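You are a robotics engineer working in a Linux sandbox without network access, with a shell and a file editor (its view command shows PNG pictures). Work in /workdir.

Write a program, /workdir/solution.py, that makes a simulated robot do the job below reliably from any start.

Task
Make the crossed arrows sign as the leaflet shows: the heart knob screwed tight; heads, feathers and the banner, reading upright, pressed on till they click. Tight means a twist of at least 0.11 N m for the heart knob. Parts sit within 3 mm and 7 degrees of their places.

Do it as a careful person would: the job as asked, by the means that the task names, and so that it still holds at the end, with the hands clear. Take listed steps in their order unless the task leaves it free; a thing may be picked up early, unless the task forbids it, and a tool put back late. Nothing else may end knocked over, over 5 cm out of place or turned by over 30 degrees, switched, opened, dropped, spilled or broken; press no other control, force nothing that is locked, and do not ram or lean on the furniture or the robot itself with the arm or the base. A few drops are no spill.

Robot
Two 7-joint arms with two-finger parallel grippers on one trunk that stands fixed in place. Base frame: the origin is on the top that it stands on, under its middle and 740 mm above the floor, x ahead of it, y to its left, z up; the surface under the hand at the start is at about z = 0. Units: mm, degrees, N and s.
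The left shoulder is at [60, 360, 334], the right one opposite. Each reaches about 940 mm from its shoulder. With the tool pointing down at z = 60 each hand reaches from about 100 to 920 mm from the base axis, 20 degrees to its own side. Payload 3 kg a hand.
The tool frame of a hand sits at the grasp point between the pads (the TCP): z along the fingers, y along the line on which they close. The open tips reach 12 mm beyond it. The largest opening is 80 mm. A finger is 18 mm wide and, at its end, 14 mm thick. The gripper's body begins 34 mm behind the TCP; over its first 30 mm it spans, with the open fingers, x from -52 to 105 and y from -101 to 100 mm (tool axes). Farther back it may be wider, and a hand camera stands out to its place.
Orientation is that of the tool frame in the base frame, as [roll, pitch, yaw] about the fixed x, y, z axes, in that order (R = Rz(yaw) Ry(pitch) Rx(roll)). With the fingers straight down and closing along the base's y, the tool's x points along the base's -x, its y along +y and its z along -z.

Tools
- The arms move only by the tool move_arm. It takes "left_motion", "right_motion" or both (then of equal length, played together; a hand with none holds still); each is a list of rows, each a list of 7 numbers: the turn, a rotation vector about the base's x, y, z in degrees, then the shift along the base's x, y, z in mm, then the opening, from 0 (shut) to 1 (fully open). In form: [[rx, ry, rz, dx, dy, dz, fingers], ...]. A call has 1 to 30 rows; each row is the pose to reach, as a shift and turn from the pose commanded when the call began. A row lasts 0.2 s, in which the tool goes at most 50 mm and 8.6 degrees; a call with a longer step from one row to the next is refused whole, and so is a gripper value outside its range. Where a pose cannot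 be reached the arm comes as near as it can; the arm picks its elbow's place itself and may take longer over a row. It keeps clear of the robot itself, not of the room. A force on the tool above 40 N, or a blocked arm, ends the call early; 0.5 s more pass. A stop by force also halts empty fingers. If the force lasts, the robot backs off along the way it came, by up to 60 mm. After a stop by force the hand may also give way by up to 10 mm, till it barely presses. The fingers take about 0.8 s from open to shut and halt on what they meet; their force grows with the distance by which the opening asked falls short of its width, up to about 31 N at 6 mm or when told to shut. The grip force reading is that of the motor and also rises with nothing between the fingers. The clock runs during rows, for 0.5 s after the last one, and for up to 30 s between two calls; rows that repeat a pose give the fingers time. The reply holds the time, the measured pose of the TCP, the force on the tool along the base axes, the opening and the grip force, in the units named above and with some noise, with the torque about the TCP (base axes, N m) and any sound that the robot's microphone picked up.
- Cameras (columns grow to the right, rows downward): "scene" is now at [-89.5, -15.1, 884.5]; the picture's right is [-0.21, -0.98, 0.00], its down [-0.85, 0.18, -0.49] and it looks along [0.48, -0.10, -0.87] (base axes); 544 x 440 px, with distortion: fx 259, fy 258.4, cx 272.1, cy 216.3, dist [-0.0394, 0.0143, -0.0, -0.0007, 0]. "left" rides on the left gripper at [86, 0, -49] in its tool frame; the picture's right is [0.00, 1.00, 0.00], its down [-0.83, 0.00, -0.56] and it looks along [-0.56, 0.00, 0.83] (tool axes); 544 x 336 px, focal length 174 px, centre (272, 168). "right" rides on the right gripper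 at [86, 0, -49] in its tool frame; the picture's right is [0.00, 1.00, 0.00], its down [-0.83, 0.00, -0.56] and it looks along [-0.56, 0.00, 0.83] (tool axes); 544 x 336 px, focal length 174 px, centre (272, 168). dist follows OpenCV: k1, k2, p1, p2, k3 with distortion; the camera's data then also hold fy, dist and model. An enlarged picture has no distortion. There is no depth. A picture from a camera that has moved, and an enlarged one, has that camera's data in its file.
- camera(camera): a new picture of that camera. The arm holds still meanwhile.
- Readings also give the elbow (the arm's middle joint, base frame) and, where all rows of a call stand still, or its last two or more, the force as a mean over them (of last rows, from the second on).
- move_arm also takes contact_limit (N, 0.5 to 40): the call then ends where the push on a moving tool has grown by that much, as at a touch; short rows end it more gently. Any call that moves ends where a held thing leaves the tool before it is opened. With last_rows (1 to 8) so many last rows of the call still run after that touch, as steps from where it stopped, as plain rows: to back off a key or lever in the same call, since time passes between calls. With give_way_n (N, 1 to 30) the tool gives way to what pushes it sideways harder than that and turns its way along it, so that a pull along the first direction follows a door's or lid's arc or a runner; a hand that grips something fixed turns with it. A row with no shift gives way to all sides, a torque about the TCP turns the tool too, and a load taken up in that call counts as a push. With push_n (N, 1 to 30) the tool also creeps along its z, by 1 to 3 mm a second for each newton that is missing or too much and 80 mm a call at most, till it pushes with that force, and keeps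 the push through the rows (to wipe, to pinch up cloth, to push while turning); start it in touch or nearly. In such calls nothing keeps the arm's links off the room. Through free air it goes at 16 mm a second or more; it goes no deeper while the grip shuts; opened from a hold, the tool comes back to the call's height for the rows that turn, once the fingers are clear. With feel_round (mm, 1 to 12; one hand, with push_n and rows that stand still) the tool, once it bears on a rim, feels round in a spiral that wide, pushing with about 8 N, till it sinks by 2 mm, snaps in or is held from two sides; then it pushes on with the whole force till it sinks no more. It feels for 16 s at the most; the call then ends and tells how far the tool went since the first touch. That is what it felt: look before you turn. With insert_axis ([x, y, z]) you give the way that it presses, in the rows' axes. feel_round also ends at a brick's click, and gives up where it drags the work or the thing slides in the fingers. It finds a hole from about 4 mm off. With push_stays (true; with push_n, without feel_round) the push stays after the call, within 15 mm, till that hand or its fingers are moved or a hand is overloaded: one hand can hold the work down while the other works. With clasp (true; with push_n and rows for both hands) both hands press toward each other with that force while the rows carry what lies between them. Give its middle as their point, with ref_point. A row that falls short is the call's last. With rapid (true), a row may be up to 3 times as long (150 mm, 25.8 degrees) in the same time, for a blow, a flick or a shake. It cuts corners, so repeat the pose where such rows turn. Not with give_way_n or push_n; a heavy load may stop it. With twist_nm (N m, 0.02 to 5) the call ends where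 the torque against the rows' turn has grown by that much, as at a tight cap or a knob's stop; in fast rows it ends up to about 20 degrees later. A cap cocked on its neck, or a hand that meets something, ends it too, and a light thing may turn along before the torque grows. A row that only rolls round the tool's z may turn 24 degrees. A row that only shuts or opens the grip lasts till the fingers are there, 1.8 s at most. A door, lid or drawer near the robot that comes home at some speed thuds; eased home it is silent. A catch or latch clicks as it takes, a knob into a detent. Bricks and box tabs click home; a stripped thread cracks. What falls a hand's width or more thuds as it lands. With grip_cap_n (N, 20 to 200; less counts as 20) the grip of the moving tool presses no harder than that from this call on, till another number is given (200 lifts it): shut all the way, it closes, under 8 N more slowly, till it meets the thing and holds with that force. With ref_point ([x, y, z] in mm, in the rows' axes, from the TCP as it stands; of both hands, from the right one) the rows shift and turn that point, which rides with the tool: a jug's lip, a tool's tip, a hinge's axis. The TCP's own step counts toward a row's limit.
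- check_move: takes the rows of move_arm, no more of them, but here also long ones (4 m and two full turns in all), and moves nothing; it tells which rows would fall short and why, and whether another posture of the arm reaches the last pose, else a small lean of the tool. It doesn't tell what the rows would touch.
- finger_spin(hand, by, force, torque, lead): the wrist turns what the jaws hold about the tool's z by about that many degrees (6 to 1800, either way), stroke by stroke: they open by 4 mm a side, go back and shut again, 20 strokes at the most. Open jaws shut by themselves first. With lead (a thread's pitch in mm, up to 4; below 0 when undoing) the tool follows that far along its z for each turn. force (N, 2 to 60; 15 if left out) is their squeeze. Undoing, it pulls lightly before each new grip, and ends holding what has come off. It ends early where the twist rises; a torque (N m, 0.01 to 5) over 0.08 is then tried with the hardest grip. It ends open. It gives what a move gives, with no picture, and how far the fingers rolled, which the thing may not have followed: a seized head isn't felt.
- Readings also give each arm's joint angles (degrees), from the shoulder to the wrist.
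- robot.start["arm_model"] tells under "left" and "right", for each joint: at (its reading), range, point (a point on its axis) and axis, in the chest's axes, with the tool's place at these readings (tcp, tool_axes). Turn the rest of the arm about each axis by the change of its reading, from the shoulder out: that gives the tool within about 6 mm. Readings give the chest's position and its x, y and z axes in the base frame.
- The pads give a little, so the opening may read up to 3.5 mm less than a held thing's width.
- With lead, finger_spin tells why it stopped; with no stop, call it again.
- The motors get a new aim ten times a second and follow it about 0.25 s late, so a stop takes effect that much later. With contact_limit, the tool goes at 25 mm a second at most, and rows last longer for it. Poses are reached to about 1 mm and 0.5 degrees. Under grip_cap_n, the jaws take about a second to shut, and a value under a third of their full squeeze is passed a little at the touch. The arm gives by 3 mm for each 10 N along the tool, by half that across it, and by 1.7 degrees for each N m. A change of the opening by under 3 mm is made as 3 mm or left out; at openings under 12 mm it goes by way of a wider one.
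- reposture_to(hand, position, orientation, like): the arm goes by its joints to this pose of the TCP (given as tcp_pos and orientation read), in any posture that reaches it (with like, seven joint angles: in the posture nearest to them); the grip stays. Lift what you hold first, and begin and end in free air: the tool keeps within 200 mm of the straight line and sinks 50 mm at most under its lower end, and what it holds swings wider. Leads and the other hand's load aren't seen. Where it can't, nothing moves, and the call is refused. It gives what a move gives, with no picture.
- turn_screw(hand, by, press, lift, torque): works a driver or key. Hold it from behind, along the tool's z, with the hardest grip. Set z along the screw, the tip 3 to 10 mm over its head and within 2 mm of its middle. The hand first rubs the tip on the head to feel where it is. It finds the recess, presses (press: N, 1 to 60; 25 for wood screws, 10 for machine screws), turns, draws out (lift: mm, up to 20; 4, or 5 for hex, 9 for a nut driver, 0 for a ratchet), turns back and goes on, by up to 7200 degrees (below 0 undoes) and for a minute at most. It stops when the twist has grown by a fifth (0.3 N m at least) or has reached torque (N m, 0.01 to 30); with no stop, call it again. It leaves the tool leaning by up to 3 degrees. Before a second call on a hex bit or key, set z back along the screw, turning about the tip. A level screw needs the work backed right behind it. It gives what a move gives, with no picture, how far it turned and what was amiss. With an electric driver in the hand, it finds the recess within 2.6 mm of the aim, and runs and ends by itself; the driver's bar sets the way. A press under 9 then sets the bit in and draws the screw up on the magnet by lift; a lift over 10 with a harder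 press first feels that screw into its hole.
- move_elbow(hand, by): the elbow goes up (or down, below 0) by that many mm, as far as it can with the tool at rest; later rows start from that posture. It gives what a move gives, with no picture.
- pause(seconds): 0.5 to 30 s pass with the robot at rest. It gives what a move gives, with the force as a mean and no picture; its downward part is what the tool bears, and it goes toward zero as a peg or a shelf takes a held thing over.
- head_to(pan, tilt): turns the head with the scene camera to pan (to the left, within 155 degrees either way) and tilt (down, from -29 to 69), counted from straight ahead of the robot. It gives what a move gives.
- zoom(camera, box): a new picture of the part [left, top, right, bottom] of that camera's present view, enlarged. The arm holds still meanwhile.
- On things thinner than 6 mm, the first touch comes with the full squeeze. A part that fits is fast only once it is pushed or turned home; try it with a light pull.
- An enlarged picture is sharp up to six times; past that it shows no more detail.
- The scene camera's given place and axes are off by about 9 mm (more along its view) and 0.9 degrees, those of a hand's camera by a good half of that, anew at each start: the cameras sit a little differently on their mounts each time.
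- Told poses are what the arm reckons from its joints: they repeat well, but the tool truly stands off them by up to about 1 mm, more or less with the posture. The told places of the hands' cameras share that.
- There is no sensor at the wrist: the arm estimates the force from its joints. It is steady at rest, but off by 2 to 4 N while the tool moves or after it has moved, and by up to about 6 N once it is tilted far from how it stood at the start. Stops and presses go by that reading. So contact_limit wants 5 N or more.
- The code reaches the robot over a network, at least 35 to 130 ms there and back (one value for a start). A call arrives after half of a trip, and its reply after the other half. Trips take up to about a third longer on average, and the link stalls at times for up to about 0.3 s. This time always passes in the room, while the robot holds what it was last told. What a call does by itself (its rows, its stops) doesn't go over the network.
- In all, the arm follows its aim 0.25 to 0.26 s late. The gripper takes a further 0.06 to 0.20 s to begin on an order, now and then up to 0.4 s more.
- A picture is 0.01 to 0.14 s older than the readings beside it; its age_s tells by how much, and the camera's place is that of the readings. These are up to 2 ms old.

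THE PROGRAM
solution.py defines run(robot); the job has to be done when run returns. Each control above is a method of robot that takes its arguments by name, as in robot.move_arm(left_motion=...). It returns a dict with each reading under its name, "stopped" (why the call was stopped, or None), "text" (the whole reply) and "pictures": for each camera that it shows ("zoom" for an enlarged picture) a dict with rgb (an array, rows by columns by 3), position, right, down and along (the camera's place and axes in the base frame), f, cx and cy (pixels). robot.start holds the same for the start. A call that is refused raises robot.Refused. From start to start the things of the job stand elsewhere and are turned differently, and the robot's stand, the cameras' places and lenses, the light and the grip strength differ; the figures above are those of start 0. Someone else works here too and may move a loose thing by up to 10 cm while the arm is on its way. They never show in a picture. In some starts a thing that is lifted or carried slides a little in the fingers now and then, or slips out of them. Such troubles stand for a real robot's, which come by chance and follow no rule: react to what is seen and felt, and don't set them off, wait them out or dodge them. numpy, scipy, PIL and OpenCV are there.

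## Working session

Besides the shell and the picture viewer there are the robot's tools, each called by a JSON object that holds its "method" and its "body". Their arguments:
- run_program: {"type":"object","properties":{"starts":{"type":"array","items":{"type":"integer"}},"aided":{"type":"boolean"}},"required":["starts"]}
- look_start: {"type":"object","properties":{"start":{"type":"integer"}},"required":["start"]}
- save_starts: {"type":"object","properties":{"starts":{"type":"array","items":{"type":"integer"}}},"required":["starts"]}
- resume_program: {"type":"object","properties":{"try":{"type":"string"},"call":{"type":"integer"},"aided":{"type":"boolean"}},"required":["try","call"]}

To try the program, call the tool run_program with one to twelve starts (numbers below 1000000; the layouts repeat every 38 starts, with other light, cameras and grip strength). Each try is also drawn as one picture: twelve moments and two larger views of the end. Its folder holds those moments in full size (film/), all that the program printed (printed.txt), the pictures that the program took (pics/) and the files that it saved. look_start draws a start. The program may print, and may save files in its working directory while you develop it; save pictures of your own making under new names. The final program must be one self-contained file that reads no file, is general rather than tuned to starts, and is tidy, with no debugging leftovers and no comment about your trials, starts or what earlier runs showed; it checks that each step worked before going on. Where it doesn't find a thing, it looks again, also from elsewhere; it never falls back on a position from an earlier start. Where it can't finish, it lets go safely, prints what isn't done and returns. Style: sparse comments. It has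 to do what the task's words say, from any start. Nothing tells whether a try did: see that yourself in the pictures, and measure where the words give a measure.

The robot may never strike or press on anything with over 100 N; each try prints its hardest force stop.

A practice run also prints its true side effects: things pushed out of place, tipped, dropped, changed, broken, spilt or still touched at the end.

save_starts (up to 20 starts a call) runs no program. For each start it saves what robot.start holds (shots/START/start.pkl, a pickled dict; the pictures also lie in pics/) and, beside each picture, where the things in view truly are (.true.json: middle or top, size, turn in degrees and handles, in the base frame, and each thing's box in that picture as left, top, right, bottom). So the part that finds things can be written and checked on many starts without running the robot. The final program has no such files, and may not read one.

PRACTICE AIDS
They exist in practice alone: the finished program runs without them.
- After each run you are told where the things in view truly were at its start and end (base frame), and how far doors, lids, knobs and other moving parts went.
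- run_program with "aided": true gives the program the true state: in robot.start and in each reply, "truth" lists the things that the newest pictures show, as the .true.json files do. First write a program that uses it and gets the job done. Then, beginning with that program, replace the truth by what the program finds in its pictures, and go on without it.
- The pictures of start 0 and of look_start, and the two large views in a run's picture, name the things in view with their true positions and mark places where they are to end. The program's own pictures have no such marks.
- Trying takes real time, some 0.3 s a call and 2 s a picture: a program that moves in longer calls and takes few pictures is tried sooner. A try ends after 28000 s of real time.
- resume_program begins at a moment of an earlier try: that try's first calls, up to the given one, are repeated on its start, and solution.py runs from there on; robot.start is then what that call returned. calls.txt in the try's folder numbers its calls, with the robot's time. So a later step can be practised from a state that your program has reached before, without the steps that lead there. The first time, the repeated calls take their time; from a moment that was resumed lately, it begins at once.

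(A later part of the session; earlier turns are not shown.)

```bash
cd /workdir; ls dev dev/src; wc -l dev/src/*.py; tail -40 runs/023_start0/trace.txt
```

```text
dev:
dbg.py
geo.py
kin0.py
lib0.py
m0.png
m1.png
m2.png
m2.py
m3.png
m3.py
mk.sh
mont.py
pk.py
pre0.py
src
survey.py
t1.py
t10.py
t11.py
t12.py
t13.py
t14.py
t15.py
t2.py
t3.py
t4.py
t5.py
t6.py
t7.py
t8.py
t9.py
v.png
v2.png
vis.py
x1.py
x2.py
x3.py
x4.py
x5.py
x6.py
x7.py
x8.py

dev/src:
a_geom.py
b_shapes.py
c_fit.py
d_find.py
e_arm.py
f_drive.py
g_look.py
h_job.py
   89 dev/src/a_geom.py
  109 dev/src/b_shapes.py
  140 dev/src/c_fit.py
  119 dev/src/d_find.py
  154 dev/src/e_arm.py
  260 dev/src/f_drive.py
  208 dev/src/g_look.py
  324 dev/src/h_job.py
 1403 total
    off [-0.5 -0.1 18.9 -0.3 -0.6  0.2]
      held [ 0.4 -0.1  0.  -0.8 -1.3  0.2] 0.56
      fit sign [ 0.  -0.1 -0.5 -0.  -0.  -0. ] 0.67
    off [-0.4  0.1  0.6 -0.5 -0.6 -0.3]
      held [ 0.5 -0.3  0.3 -1.  -1.5  0.1] 0.57
      fit sign [ 0.1 -0.  -0.2  0.  -0.  -0. ] 0.67
    off [ 0.2  0.1  0.7 -0.1 -0.1  0. ]
    short 23.04 [-0.3 -0.6  0.1] [  0.9   0.5 -22.5   0.1   0.3  -0. ]
      fit sign [-0.1  0.1 -0.3 -0.1  0.   0. ] 0.62
      held [ 0.2 -0.1  1.  -1.2 -0.4  0.1] 0.57
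      fit sign [ 0.   0.  -0.3 -0.   0.  -0. ] 0.68
    off [ 0.3 -0.2 19.3 -0.1  1.   0. ]
      held [-0.  -0.5  1.5 -2.4 -0.1 -0. ] 0.57
      fit sign [ 0.1 -0.1 -0.1 -0.  -0.   0. ] 0.68
    off [-1.1  0.3  0.5 -1.4  0.2 -0.4]
      held [-0.  -1.   2.  -5.1  0.6  0.1] 0.64
      fit sign [-0.2  0.2 -0.4 -0.  -0.1 -0. ] 0.67
    off [ 0.2 -0.6 -0.3 -2.6  0.7  0.4]
      held [-0.1 -1.3  1.1 -5.7  0.5  0.2] 0.63
      fit sign [ 0.  -0.2 -0.5  0.  -0.1  0. ] 0.69
    off [-0.2 -0.4 -0.8 -0.7 -0.  -0.1]
    short 23.3 [-0.4 -0.1  1.8] [ -0.3   1.8 -22.7   0.1   0.2   0.1]
      fit sign [-0.   0.2 -0.4 -0.   0.1 -0. ] 0.59
      held [-0.4 -1.3  1.3 -5.5  0.7  0.2] 0.64
      fit sign [ 0.  -0.  -0.4 -0.   0.  -0. ] 0.65
    off [-0.5  0.5 19.3  0.   0.2 -0.1]
      held [-0.7 -1.2  1.5 -5.6  0.9  0. ] 0.63
      fit sign [ 0.3 -0.  -0.5 -0.  -0.1  0. ] 0.71
    off [ 0.5  0.   0.5 -0.4  0.3 -0.2]
    short 24.01 [-0.4  0.   1.8] [ -0.7   2.  -23.4   0.2  -0.2  -0.3]
Traceback (most recent call last):
  File "solution.py", line 1441, in run
    if not p.mounted: b.advance(p)
                      ~~~~~~~~~^^^
  File "solution.py", line 1401, in advance
    self.attach()
    ~~~~~~~~~~~^^
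  File "solution.py", line 1294, in attach
    raise Trouble(f'the {part.name} does not go on')
<run_path>.Trouble: the brown shaft does not go on
```

```bash
cd /workdir; cat dev/src/h_job.py
```

```text
# ---------------------------------------------------------------- the job

CARRY, HOVER, LOOK = 66.0, 47.0, 90.0


def about(T, axis, angle):
    return frame(*axis[:2], yaw=angle) @ frame(*-axis[:2]) @ T


def fingertips(grip, clearance=5.0):
    """Points on the table under the opened fingers, in the part's frame."""
    level = frame(*grip.pose[:2, 3], 0, heading(grip.pose))
    return apply(level, [(x, side * (grip.width / 2 + clearance + y), 0) for x in (-8, 0, 8) for y in (3, 9, 15) for side in (1, -1)])


def footprint(shape, margin):
    points = lattice(shape.low - margin, shape.high + margin, 8).reshape(-1, 3)
    return points[norm(points, axis=1) < shape.radius + margin]


class Job(Bench):
    def __init__(self, robot):
        super().__init__(robot)
        self.held = None

    # Planning.

    def seating(self, part, grip_pose, goal):
        """The hand's poses from above a part's seat down to it; for the knob, on into its first quarter turn."""
        T = goal @ grip_pose
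        turns = (-30, -60, -90) if part.shape is KNOB else ()
        return [raised(T, CARRY - goal[2, 3]), T, *[about(T, goal[:3, 3], angle) for angle in turns]]

    def seat_costs(self, part, goal):
        return {(arm, i): arm.ease(*self.seating(part, grip.pose, goal)) + part.doubts.get((arm, i, 'seat'), 0)
                for arm in self.arms for i, grip in enumerate(part.grips) if not grip.tilt}

    def grasps(self, part, pose, extra):
        """The ways to take a part from this pose, the easiest first; extra gives what each costs afterwards."""
        options = []
        for (arm, i), cost in extra.items():
            grip = part.grips[i]
            T = pose @ grip.pose
            if pose is part.pose:
                cost += part.doubts.get((arm, i), 0) + 6 * (1 - self.room.bare(apply(pose, fingertips(grip))).mean())
                cost += min(1.0, max(apart(arm.pose, raised(T, LOOK))) / 100)
            if cost < np.inf:
                cost += arm.ease(raised(T, LOOK), raised(T, 40), T) + 2 * (not arm.calibrated) + grip.tilt / 15 + abs(grip.pose[0, 3]) / 50
            options.append((cost, arm, i))
        return sorted((option for option in options if option[0] < np.inf), key=lambda option: option[0])

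    def any_grasps(self, part, pose):
        return self.grasps(part, pose, {(arm, i): 0.0 for arm in self.arms for i in range(len(part.grips))})

    def spots(self, part, arm, grip, start, seats=None):
        """Bare places near start to lay a part down; with seats, only those from which it can be mounted with ease."""
        points = np.vstack([footprint(part.shape, 22), fingertips(grip, 12)])
        places = lattice((120, -760), (480, 340), 40).reshape(-1, 3)
        poses = [(norm(place[:2] - start[:2, 3]) + abs(turn), frame(*place, heading(start) + turn))
                 for place in places if self.room.bare(place) for turn in (0, 45, -45, 90, -90)]
        for _, pose in sorted(poses, key=lambda option: option[0]):
            T = pose @ grip.pose
            if self.room.bare(apply(pose, points)).all() and arm.ease(raised(T, CARRY), T) < 4:
                if seats is None or any(cost - seats[other, i] < 5 for cost, other, i in self.grasps(part, pose, seats)):
                    yield pose

    def plan(self, part, seats):
        """Which arm and grip take the part, in which posture, and where it is laid down first if it can't go straight on."""
        def posture(arm, grip, last):
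            T = part.pose @ grip.pose
            arm.chain.load(part.shape, inv(grip.pose))
            run = arm.course([T, raised(T, CARRY)], last)[1]
            arm.chain.load()
            return None if run is None else run[1]

        for _, arm, i in self.grasps(part, part.pose, seats)[:6]:
            like = posture(arm, part.grips[i], self.seating(part, part.grips[i].pose, part.goal()))
            if like is not None:
                return arm, i, like, None
        for _, arm, i in self.any_grasps(part, part.pose)[:3]:
            grip = part.grips[i]
            for spot in itertools.islice(self.spots(part, arm, grip, part.pose, seats), 4):
                like = posture(arm, grip, [raised(spot @ grip.pose, CARRY), spot @ grip.pose])
                if like is not None:
                    return arm, i, like, spot
        return None

    # Handling.

    def take(self, arm, part, i):
        grip = part.grips[i]
        arm.opening = grip.width + 10
        T = part.pose @ grip.pose
        if not arm.can_follow(raised(T, 30), T):
            part.doubts[arm, i] = np.inf
            raise Trouble(f'the {part.name} is out of reach this way')
        arm.go(raised(T, 30))
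        if not self.refine(part, [arm.picture(apply(part.pose, part.shape.corners * 1.2))]):
            part.seen_closely = False
            raise Trouble(f'the {part.name} is no longer there')
        T = part.pose @ grip.pose
        arm.go(raised(T, 24), within=0.6)
        if arm.lower(T, 1.5) > 2:
            part.doubts[arm, i] = 5 * part.doubts.get((arm, i), 0.6)
            raise Trouble(f'something is in the way beside the {part.name}')
        arm.grip(0)
        print('   grip', part.name, arm.side, i, arm.width, xyz(inv(T) @ arm.pose), arm.force)  # DEBUG
        self.held = arm, part, grip
        self.in_hand = inv(grip.pose)
        self.check_grip()
        self.room.table[self.room.cells(*apply(part.pose, lattice(part.shape.low, part.shape.high, 2)).T[:2])] = True
        arm.chain.load(part.shape, self.in_hand)
        arm.go(raised(T, CARRY - part.pose[2, 3]), speed=12)

    def check_grip(self):
        arm, part, grip = self.held
        if abs(arm.width + 1 - grip.width) > 3.5:
            raise Trouble(f'the {part.name} is not held as it should be')

    def weigh_up(self, views):
        """Measures how the held part lies in the hand."""
        arm, part, grip = self.held
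        self.check_grip()
        for spread, reach in (((2, 1, 1, 0.7, 2, 1), 3.0), ((8, 2, 4, 3, 10, 3), 8.0)):
            T, score = fit(part.shape, arm.pose @ self.in_hand, views, spread, self.cover(part), reach)
            print('      held', xyz(grip.pose @ inv(arm.pose) @ T), round(score, 2))  # DEBUG
            mm, degrees = apart(T @ grip.pose, arm.pose)
            if score > 0.5 and mm < 12 and degrees < 12:
                self.in_hand = inv(arm.pose) @ T
                return
        raise Trouble(f'the {part.name} has slid too far in the fingers')

    def let_go(self, clearance=10):
        """Opens the hand where it is and lifts it clear."""
        arm, part, grip = self.held
        part.pose, part.seen_closely, self.held = arm.pose @ self.in_hand, False, None
        arm.chain.load()
        arm.unload()
        arm.grip(max(arm.width, grip.width) + clearance)
        arm.glide(raised(arm.pose, 25), speed=6)
        arm.glide(raised(arm.pose, LOOK - 25))

    def lay(self, spots):
        """Lays the held part on the first of these spots that is still bare."""
        arm, part, grip = self.held
        for spot in spots:
            T = spot @ grip.pose
            arm.carry(raised(T, CARRY), T)
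            before = self.room.table.copy()
            view = arm.picture()
            points = apply(spot, footprint(part.shape, 5))
            hidden = view.hidden(points, [(part.shape, raised(arm.pose @ self.in_hand, dz)) for dz in (-4, 0, 4)])
            bare = self.room.bare(points[~hidden])
            self.room.table |= before
            if (~bare).sum() > 0.15 * len(points):
                self.room.table[self.room.cells(*points[~hidden][~bare].T[:2])] = False
                continue
            arm.go(raised(T, 40))
            arm.lower(raised(T, -0.3), 1.3)
            self.let_go()
            part.pose, part.doubts = frame(*part.pose[:2, 3], 0, heading(part.pose)), {}
            return
        raise Trouble(f'there is no room to lay down the {part.name}')

    # Mounting.

    def line_up(self):
        """Brings the held part exactly over its seat, going by pictures that show both."""
        arm, part, _ = self.held
        for _ in range(4):
            arm.carry(*self.seating(part, inv(self.in_hand), part.goal()))
            self.check_grip()
            if self.refine(self.sign, [arm.picture()], reach=6.0, load=[(part.shape, arm.pose @ self.in_hand)]):
                break
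            arm.go(at_height(arm.pose, 210))
            if not self.observe(arm, self.sign):
                self.sign.seen_closely = False
                raise Trouble('the sign is no longer there')
        views = [arm.lens]
        for attempt in range(5):
            near = part.shape.corners[np.abs(part.shape.corners[:, 0]) < 50]
            wanted = np.vstack([apply(part.goal(), np.c_[box(-50, 50, -25, 25), np.zeros(4)]), apply(arm.pose @ self.in_hand, near)])
            views = [arm.picture()] * bool(attempt) + views[:not attempt]
            views.append(arm.picture(wanted))
            self.weigh_up(views)
            load = [(part.shape, arm.pose @ self.in_hand)]
            there = self.refine(self.sign, views, (2, 2, 0.5, 0.1, 0.1, 1), 3.0, load)
            if not there or part.host.mounted and not self.refine(part.host, views, (0.7, 0.7, 0.3, 0.1, 0.1, 0.7), 1.5, load):
                raise Trouble(f'the seat of the {part.name} is not to be seen')
            goal = frame(*part.goal()[:2, 3], HOVER, heading(part.goal()))
            T = goal @ inv(self.in_hand)
            mm, degrees = apart(arm.pose, T)
            print('    off', xyz(inv(goal) @ arm.pose @ self.in_hand))  # DEBUG
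            if mm > 0.3 or degrees > 0.4:
                arm.go(T, speed=8, within=0.3)
            if mm < 1.2 and degrees < 1.2:
                return at_height(goal, self.height(part)) @ inv(self.in_hand)
        raise Trouble(f'the {part.name} could not be lined up')

    def height(self, part):
        return part.seat[2, 3] + (self.height(part.host) if part.host.host else 0)

    def attach(self):
        arm, part, _ = self.held
        for _ in range(3):
            T = self.line_up()
            short = arm.lower(raised(T, -0.5))
            print('    short', round(short, 2), arm.force, xyz(inv(T) @ arm.pose))  # DEBUG
            if short < (2.2 if part.shape is KNOB else 6.5):
                break
            arm.go(raised(T, CARRY - self.height(part)), speed=8)
        else:
            raise Trouble(f'the {part.name} does not go on')
        if part.shape is KNOB:
            return self.screw(part)
        reply = arm.push(8 if part.shape in SHAFTS else 30)
        print('    push', arm.force, xyz(inv(T) @ arm.pose), {k: v for k, v in reply.items() if 'sound' in k}, reply['text'].split('head pan')[-1][:300])  # DEBUG
        self.let_go()
        self.confirm(arm, part)

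    def confirm(self, arm, part):
        """Checks by eye that the part sits in its place."""
        views = [arm.picture(), arm.picture(apply(part.goal(), part.shape.corners * 1.3))]
        part.mounted, part.pose = True, part.goal()
        self.refine(self.sign, views)
        part.pose = part.goal()
        there = self.refine(part, views, (1.5, 1.5, 2, 0.3, 1.5, 2))
        mm, degrees = apart(part.pose, part.goal())
        if not there or mm > 2.5 or degrees > 4:
            part.mounted = False
            raise Trouble(f'the {part.name} does not sit right')

    def screw(self, knob):
        """Turns the held knob home, stroke by stroke, pushing so that the sign stays put."""
        arm = self.held[0]
        axis = (arm.pose @ self.in_hand)[:3, 3]
        for stroke in range(40):
            sweep = self.sweep(arm, arm.pose, axis)
            reply = self.turn(arm, axis, sweep, 10, twist_nm=0.35)
            knob.pose = arm.pose @ self.in_hand
            print('    turn', sweep, xyz(inv(self.sign.pose) @ knob.pose), arm.moment, (reply['stopped'] or '')[:40])  # DEBUG
            self.check_grip()
            if reply['stopped']:
                upright = np.clip(heading(inv(self.sign.pose) @ knob.pose), 4, 12)
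                self.turn(arm, axis, upright, 18)
                twists = [arm.moment[2]] + [arm.rest() and arm.moment[2] for _ in range(3)]
                print('    twist', np.round(twists, 2), xyz(inv(self.sign.pose) @ arm.pose @ self.in_hand))  # DEBUG
                if np.mean(twists) > 0.2:
                    self.let_go(20)
                    knob.mounted = True
                    self.refine(knob, [arm.picture(), arm.picture(apply(knob.pose, KNOB.corners * 1.3))], (2, 2, 2, 0.3, 0.3, 4))
                    print('    knob', xyz(inv(self.sign.pose) @ knob.pose))  # DEBUG
                    return
            axis = self.regrip(arm, knob, axis)
        raise Trouble('the knob does not get tight')

    def sweep(self, arm, T, axis):
        return next((angle for angle in (180, 90) if arm.ease(*[about(T, axis, -a) for a in range(0, angle + 1, 30)]) < np.inf), 0)

    def turn(self, arm, axis, angle, force, **options):
        turns = np.linspace(0, -angle, max(6, int(angle / 6)) + 1)[1:]
        level = untwist(frame(yaw=heading(arm.pose)) @ np.diag([1, -1, -1, 1]) @ inv(arm.pose))[3:]
        rows = [[*(Rotation.from_euler('z', a, degrees=True) * Rotation.from_rotvec(level * min(1, -a / 30), degrees=True)).as_rotvec(degrees=True), 0, 0, 0, 0]
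                for a in turns * 0.9995]
        return arm.call('move_arm', **{arm.side + '_motion': rows}, push_n=force, ref_point=[*(axis - arm.pose[:3, 3])[:2], 0.0], **options)

    def regrip(self, arm, knob, axis):
        arm.unload()
        knob.pose = frame(*axis[:2], (arm.pose @ self.in_hand)[2, 3], heading(knob.pose))
        self.held, now = None, heading(arm.pose)
        arm.grip(78)
        options = []
        for grip in knob.grips[::3]:
            T = knob.pose @ grip.pose
            back = (heading(T) - now + 45) % 360 - 45
            way = [between(arm.pose, about(T, T[:3, 3], -back), t) for t in np.linspace(0, 1, int(abs(back) / 30) + 2)]
            way = [about(W, W[:3, 3], back * t) for W, t in zip(way, np.linspace(0, 1, len(way)))]
            cost = arm.thread(way + [about(T, axis, -a) for a in (30, 60, 90)], arm.joints)[0]
            options.append((cost - self.sweep(arm, T, axis) / 45 + abs(back - 180) / 200, grip, way))
        cost, grip, way = min(options, key=lambda option: option[0])
        if cost == np.inf:
            raise Trouble('the knob cannot be turned from here')
        arm.go(*way[1:])
        if not self.refine(knob, [arm.picture(apply(knob.pose, KNOB.corners * 1.4))], (2, 2, 0.5, 0.1, 0.1, 5)):
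            raise Trouble('the knob is no longer there')
        if max(apart(arm.pose, knob.pose @ grip.pose)) > 1:
            arm.go(knob.pose @ grip.pose, speed=8)
        arm.grip(0)
        self.held, self.in_hand = (arm, knob, grip), inv(grip.pose)
        self.check_grip()
        return (arm.pose @ self.in_hand)[:3, 3]

    # The whole.

    def advance(self, part):
        """Does the next thing that the part needs."""
        if not self.sign.seen_closely:
            return self.search(self.sign)
        if part.pose is None:
            return self.search(part)
        seats = self.seat_costs(part, part.goal())
        if min(seats.values()) == np.inf:
            raise Trouble('shift needed')
        way = self.plan(part, seats)
        if way is None:
            if not part.seen_closely:
                return self.search(part)
            raise Trouble('drag needed')
        arm, i, like, spot = way
        if not arm.calibrated:
            return self.calibrate(arm)
        T = raised(part.pose @ part.grips[i].pose, LOOK)
        if not part.seen_closely or max(apart(arm.pose, T)) > 30 or np.abs(arm.joints - like).max() > 70:
            self.use(arm).travel(T, like)
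            if not self.observe(arm, part):
                self.search(part)
            return
        self.take(arm, part, i)
        if spot is None:
            self.attach()
        else:
            self.lay(itertools.chain([spot], itertools.islice(self.spots(part, arm, part.grips[i], spot, seats), 3)))
```

```bash
cd /workdir; cat dev/src/a_geom.py dev/src/b_shapes.py dev/src/c_fit.py
```

```text
"""Assembles the crossed arrows sign. Units: mm, degrees, N. Poses are 4x4 matrices in the base frame."""
import itertools
from collections import namedtuple

import cv2
import numpy as np
from numpy.linalg import inv, norm
from scipy import ndimage, optimize
from scipy.spatial.transform import Rotation


class Trouble(Exception):
    """A step did not work out."""


Grip = namedtuple('Grip', 'pose width tilt')


# ---------------------------------------------------------------- poses

def frame(x=0.0, y=0.0, z=0.0, yaw=0.0, pitch=0.0, roll=0.0):
    T = np.eye(4)
    T[:3, :3] = Rotation.from_euler('xyz', [roll, pitch, yaw], degrees=True).as_matrix()
    T[:3, 3] = x, y, z
    return T


def tool(x=0.0, y=0.0, z=0.0, yaw=0.0, tilt=0.0):
    """Fingers down, the camera looking toward yaw; a positive tilt turns the camera downward."""
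    return frame(x, y, z, yaw, tilt) @ np.diag([-1.0, 1.0, -1.0, 1.0])


def twist(d):
    T = np.eye(4)
    T[:3, :3] = Rotation.from_rotvec(d[3:], degrees=True).as_matrix()
    T[:3, 3] = d[:3]
    return T


def untwist(T):
    return np.r_[T[:3, 3], Rotation.from_matrix(T[:3, :3]).as_rotvec(degrees=True)]


def apply(T, points):
    return np.asarray(points, float) @ T[:3, :3].T + T[:3, 3]


def raised(T, dz):
    return frame(z=dz) @ T


def at_height(T, z):
    return raised(T, z - T[2, 3])


def heading(T):
    return np.degrees(np.arctan2(T[1, 0], T[0, 0]))


def lean(T):
    return np.degrees(np.arccos(np.clip(T[2, 2], -1, 1)))


def wrap(angle):
    return (angle + 180) % 360 - 180


def apart(A, B):
    d = untwist(inv(A) @ B)
    return norm(d[:3]), norm(d[3:])


def unit(v):
    return v / np.maximum(norm(v, axis=-1, keepdims=True), 1e-9)


def arc(x, y, r, a0=0, a1=360, n=16):
    a = np.radians(np.linspace(a0, a1, n, endpoint=a1 - a0 < 360))
    return np.c_[x + r * np.cos(a), y + r * np.sin(a)]


def box(x0, x1, y0, y1):
    return np.array([(x0, y0), (x1, y0), (x1, y1), (x0, y1)], float)


def mirrored(half):
    return np.array(list(half) + [(x, -y) for x, y in half[::-1] if y], float)


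# ---------------------------------------------------------------- shapes

class Shape:
    """Upright slabs with holes, tapered pegs and painted lines; gives edge samples and a solid test."""
    CELL = 0.4

    def __init__(self, slabs, holes=(), pegs=(), lines=(), step=1.5):
        self.slabs, self.holes, self.pegs, self.step = slabs, holes, pegs, step
        outline = np.vstack([poly for poly, _, _ in slabs])
        self.low, self.high = outline.min(0) - 2, outline.max(0) + 2
        self.radius = norm(outline, axis=1).max()
        size = np.ceil((self.high - self.low) / self.CELL).astype(int)
        self.top = np.full(size[::-1], -1.0, np.float32)
        self.bottom = np.full(size[::-1], 99.0, np.float32)
        for poly, z0, z1 in slabs:
            mask = np.zeros(size[::-1], np.uint8)
            cv2.fillPoly(mask, [np.int32(((poly - self.low) / self.CELL - 0.5) * 16)], 1, shift=4)
            self.top[mask > 0] = np.maximum(self.top[mask > 0], z1)
            self.bottom[mask > 0] = np.minimum(self.bottom[mask > 0], z0)
        y, x = (np.indices(self.top.shape) + 0.5) * self.CELL + self.low[::-1, None, None]
        for px, py, _, z1, r, tip, taper in pegs:
            d = np.hypot(x - px, y - py)
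            self.top = np.where(d < r + 0.2, z1 - taper * np.clip((d - tip) / (r - tip), 0, 1), self.top)
        self.top, self.bottom = ndimage.minimum_filter(self.top, 3), ndimage.maximum_filter(self.bottom, 3)
        self.height = float(self.top.max())
        segments = list(lines)
        for poly, z0, z1 in slabs:
            for a, b, c in zip(np.roll(poly, 1, 0), poly, np.roll(poly, -1, 0)):
                segments += [((*b, z), (*c, z)) for z in (z0, z1)]
                if unit(b - a) @ unit(c - b) < 0.6:
                    segments.append(((*b, z0), (*b, z1)))
        rings = list(holes)
        for px, py, z0, z1, r, tip, _ in pegs:
            rings += [(px, py, z0, r), (px, py, z1, tip)]
        self.points, self.tangents = self.sample(segments)
        for px, py, z, r in rings:
            ring = np.c_[arc(0, 0, 1, n=int(6 + 5 * r)), np.zeros(int(6 + 5 * r))]
            self.points = np.vstack([self.points, ring * r + (px, py, z)])
            self.tangents = np.vstack([self.tangents, np.cross([0, 0, 1], ring)])
        self.corners = np.vstack([np.c_[poly, np.full(len(poly), z)] for poly, *zs in slabs for z in zs])

    def sample(self, segments, step=None):
        points, tangents = [], []
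        for a, b in np.array(segments, float):
            n = max(1, round(norm(b - a) / (step or self.step)))
            points.append(a + np.outer((np.arange(n) + 0.5) / n, b - a))
            tangents.append(np.tile(unit(b - a), (n, 1)))
        return np.vstack(points), np.vstack(tangents)

    def edges(self, eye):
        """Edge samples as seen from eye (own frame), with the flanks of the pegs."""
        flanks = []
        for px, py, z0, z1, r, tip, taper in self.pegs:
            toward = np.r_[eye[:2] - (px, py), 0]
            if norm(toward) > 0.4 * abs(eye[2] - z1):
                for side in np.outer([1, -1], np.cross([0, 0, 1], unit(toward))):
                    flanks.append((side * r + (px, py, z0), side * r + (px, py, z1 - taper)))
        if not flanks:
            return self.points, self.tangents
        points, tangents = self.sample(flanks, 0.8)
        return np.vstack([self.points, points]), np.vstack([self.tangents, tangents])

    def cells(self, points):
        cell = np.floor((points[..., :2] - self.low) / self.CELL).astype(int)
        return cell[..., 1].clip(0, self.top.shape[0] - 1), cell[..., 0].clip(0, self.top.shape[1] - 1)

    def height_at(self, points):
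        return self.top[self.cells(points)]

    def contains(self, points):
        cells = self.cells(points)
        return (points[..., 2] < self.top[cells] - 0.25) & (points[..., 2] > self.bottom[cells] + 0.25)


def feather_outline():
    notches = [(x - 10.5 * k, y) for k in range(5) for x, y in ((19.3, 22), (20.9, 18.3), (17.5, 18.3), (13.5, 22))]
    return mirrored([(38, 8), (24, 22), *notches, (-38, 22), (-24, 0)])


def heart_outline(x=11.57, y=7.43, r=13.43, tip=-24.08):
    first = np.degrees(np.arctan2(tip - y, -x) + np.arccos(r / np.hypot(x, y - tip)))
    lobe = arc(x, y, r, first, np.degrees(np.arccos(-x / r)), 24)
    return np.vstack([[(0, tip)], lobe, lobe[-2::-1] * (-1, 1)])


def shaft_shape(lap_low, lap_high):
    slabs = [(box(-100, -8.45, -7.9, 7.9), 0, 14), (box(8.45, 100, -7.9, 7.9), 0, 14), (box(-8.45, 8.45, -7.9, 7.9), lap_low, lap_high)]
    stripes = [((x, -8, 14), (x, 8, 14)) for x in (-43.9, -40.25, -36.9, -33.25)]
    pegs = [(x, 0, 14, 23.2, 2.5, 1, 2.5) for x in (-92, -62, 78, 91)]
    return Shape(slabs, [(0, 0, lap_high, 3.55)], pegs, stripes)


def sign_shape():
    guides = apply(frame(yaw=45), [(x, y, 0) for x in (-36, 36) for y in (-11.6, 11.6)])
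    pegs = [(x, y, 18, 27, 3, 1.2, 2.5) for x, y, _ in guides]
    pegs += [(x, -92, 18, 27, 2.5, 1, 2.5) for x in (-30, 30)] + [(0, 0, 18, 41, 3, 2.25, 1)]
    planks = [((-w, y + d, 18), (w, y + d, 18))
              for y, w in ((-70.5, 92), (-23.5, 112), (23.5, 112), (70.5, 92)) for d in (-0.66, 0.66)]
    return Shape([(arc(0, 0, 120, n=180), 0, 15.6), (arc(0, 0, 118.7, n=180), 15.6, 18)], (), pegs, planks, 4)


SIGN = sign_shape()
SHAFTS = shaft_shape(0, 7), shaft_shape(7, 14)
HEAD = Shape([(mirrored([(29, 0), (-15, 22), (-29, 22), (-25, 0)]), 0, 10)], [(x, 0, 10, 3.1) for x in (-17.5, -4.5)])
FEATHER = Shape([(feather_outline(), 0, 10)], [(x, 0, 10, 3.1) for x in (-7, 23)])
BANNER = Shape([(mirrored([(36.3, 0), (40, 14), (-40, 14), (-36.3, 0)]), 0, 10)], [(x, 0, 10, 3.1) for x in (-30, 30)])
KNOB = Shape([(heart_outline(), 12, 26), (arc(0, 0, 12, n=40), 0, 12)])


# ---------------------------------------------------------------- pictures

class View:
    """An undistorted picture with its camera; hand holds the tool's pose and opening, for hiding fingers."""

    def __init__(self, picture, table=None, mount=np.eye(4), hand=None):
        self.rgb, self.f, self.hand = np.asarray(picture['rgb'], np.float32), picture['f'], hand
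        self.centre = np.array([picture['cx'], picture['cy']]) - 0.5
        self.size = np.array(self.rgb.shape[1::-1])
        if 'dist' in picture:
            K = np.array([[self.f, 0, self.centre[0]], [0, picture['fy'], self.centre[1]], [0, 0, 1]])
            plain = K.copy()
            plain[1, 1] = self.f
            self.rgb = cv2.undistort(self.rgb, K, np.asarray(picture['dist'], float), None, plain)
        self.told = np.eye(4)
        self.told[:3, :3] = Rotation.from_matrix(np.c_[picture['right'], picture['down'], picture['along']]).as_matrix()
        self.told[:3, 3] = picture['position']
        self.table, self.materials = table_tone(self) if table is None else table, None
        self.place(mount)

    def place(self, mount):
        self.pose = self.told @ mount
        self.eye = self.pose[:3, 3]

    def depth(self, points):
        return (points - self.eye) @ self.pose[:3, 2]

    def project(self, points):
        local = (points - self.eye) @ self.pose[:3, :3]
        return self.centre + self.f * local[..., :2] / np.maximum(local[..., 2:], 1)

    def shows(self, pixels, margin=1):
        return ((pixels >= margin) & (pixels <= self.size - 1 - margin)).all(-1)

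    def behind_fingers(self, points):
        if self.hand is None:
            return np.zeros(points.shape[:-1], bool)
        to_tool, half = inv(self.hand[0]), self.hand[1] / 2
        eye = apply(to_tool, self.eye)
        ray = apply(to_tool, points) - eye
        hidden = ray[..., 2] < 0.2 * -ray[..., 0]
        for x in (11, 0, -11):
            t = (x - eye[0]) / np.minimum(ray[..., 0], -1e-6)
            y, z = np.abs(eye[1] + t * ray[..., 1]), eye[2] + t * ray[..., 2]
            back = np.maximum(0, -z)
            hidden |= (t < 1) & (z < 13.5) & (y > half - 1.5 + 0.5 * np.maximum(0, back - 14)) & (y < half + 18 + back)
        return hidden

    def hidden(self, points, things):
        hidden = self.behind_fingers(points)
        for shape, T in things:
            start, eye = apply(inv(T), points), apply(inv(T), self.eye)
            ray = unit(eye - start)
            ray[np.abs(ray) < 1e-6] = 1e-6
            spans = (np.array([[*shape.low, 0], [*shape.high, shape.height]])[:, None] - start) / ray
            near, far = np.maximum(spans.min(0).max(1), 0.6), spans.max(0).min(1)
            steps = near[:, None] + (far - near)[:, None] * np.linspace(0, 1, 28) ** 1.5
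            hidden |= (far > near) & shape.contains(start[:, None] + steps[..., None] * ray[:, None]).any(1)
        return hidden


def edge_peaks(view, pixels, normals, span, keep=5):
    """The strongest colour steps along each normal: offsets in pixels, and strengths from 0 to 1."""
    stride = max(0.5, span / 24)
    offsets = np.arange(-np.ceil(span / stride) - 2, np.ceil(span / stride) + 3) * stride
    image = cv2.GaussianBlur(view.rgb, (0, 0), max(0.7, stride))
    profile = 0
    for side in (-2, 0, 2):
        at = (pixels + side * stride * normals[:, ::-1] * (1, -1))[:, None] + offsets[:, None] * normals[:, None]
        profile = profile + cv2.remap(image, at.astype(np.float32), None, cv2.INTER_CUBIC, borderMode=cv2.BORDER_REPLICATE) / 3
    step = norm(profile[:, 2:] - profile[:, :-2], axis=2) / (profile[:, 1:-1].mean(2) + 40)
    a, b, c = step[:, :-2], step[:, 1:-1], step[:, 2:]
    where = offsets[2:-2] + stride * 0.5 * ((a - c) / np.minimum(a - 2 * b + c, -1e-9)).clip(-1, 1)
    floor = 2 * np.median(step)
    strength = np.where((b >= a) & (b > c), np.maximum(b - floor, 0), 0)
    best = np.argsort(-strength, 1)[:, :keep]
    strength = np.take_along_axis(strength, best, 1)
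    return np.take_along_axis(where, best, 1), strength / (strength + 0.05)


def measure_edges(shape, T, views, others, reach):
    """Per visible edge sample: how it shifts with the pose, the steps near it (all in mm), and a pixel's size."""
    found = []
    for view in views:
        local, tangents = shape.edges(apply(inv(T), view.eye))
        points = apply(T, local)
        pixels = view.project(points)
        along = view.project(apply(T, local + 0.1 * tangents)) - pixels
        pixel = np.maximum(view.depth(points), 1) / view.f
        use = view.shows(pixels, 3) & (norm(along, axis=1) * pixel > 0.025)
        use[use] = ~view.hidden(points[use], [(shape, T), *others])
        if use.sum() < 5:
            continue
        local, pixels, pixel = local[use], pixels[use], pixel[use]
        normals = unit(along[use])[:, ::-1] * (1, -1)
        slopes = [((view.project(apply(T @ twist(d), local)) - pixels) * normals).sum(1) * pixel * 100 for d in np.eye(6) / 100]
        where, strength = edge_peaks(view, pixels, normals, max(3, reach / np.median(pixel)))
        found.append((np.transpose(slopes), where * pixel[:, None], strength, pixel))
    if not found:
        return None
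    return [np.concatenate(column) for column in zip(*found)]


def fit(shape, T, views, spread, others=(), reach=5.0):
    """Moves the shape onto the pictures' edges. spread: the doubt per axis of the first guess (0 fixes it).

    Returns the pose and the share of visible edges that the pictures bear out.
    """
    spread = np.array(spread, float)
    free, guess, score = spread > 0, T, 0.0
    for turn, span in enumerate(s for s in (reach, 3.0, 1.5, 0.8) if s <= reach):
        edges = measure_edges(shape, T, views, others, 1.5 * span)
        if edges is None:
            return guess, 0.0
        slopes, where, strength, pixel = edges
        slopes, so_far = slopes[:, free], untwist(inv(guess) @ T)[free]
        d, widths = np.zeros(free.sum()), np.geomspace(span / 2, span / 5, 6)
        if turn == 0 and reach >= 3:
            grid = np.linspace(-span, span, 11)
            trials = np.zeros((11 ** 3, 6))
            trials[:, [0, 1, 5]] = np.array(list(itertools.product(grid, repeat=3))) * (1, 1, 57 / shape.radius)
            trials, thin = trials[:, free], slice(None, None, max(1, len(where) // 250))
            miss = ((trials @ slopes[thin].T)[..., None] - where[thin]) / (span / 5 + pixel[thin, None] / 2)
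            d = trials[(strength[thin] * np.exp(-miss ** 2 / 2)).max(2).sum(1).argmax()]
            widths = np.geomspace(span / 4, span / 6, 6)
        for width in widths:
            miss = (where - (slopes @ d)[:, None]) / np.maximum(width, 0.6 * pixel)[:, None]
            odds = strength * np.exp(-miss ** 2 / 2)
            aim = (odds * where).sum(1) / (odds.sum(1) + 1e-9)
            weight = odds.sum(1) / (odds.sum(1) + 0.15) / (0.3 ** 2 + pixel ** 2)
            prior = spread[free] ** -2.0
            d = np.linalg.solve(slopes.T * weight @ slopes + np.diag(prior), slopes.T * weight @ aim - prior * so_far)
        move = np.zeros(6)
        move[free] = d
        T = T @ twist(move)
        near = np.abs(where - (slopes @ d)[:, None]) < np.maximum(0.35, pixel)[:, None]
        score = ((strength > 0.15) & near).any(1).sum() / max(len(where), 40)
    return T, score
```

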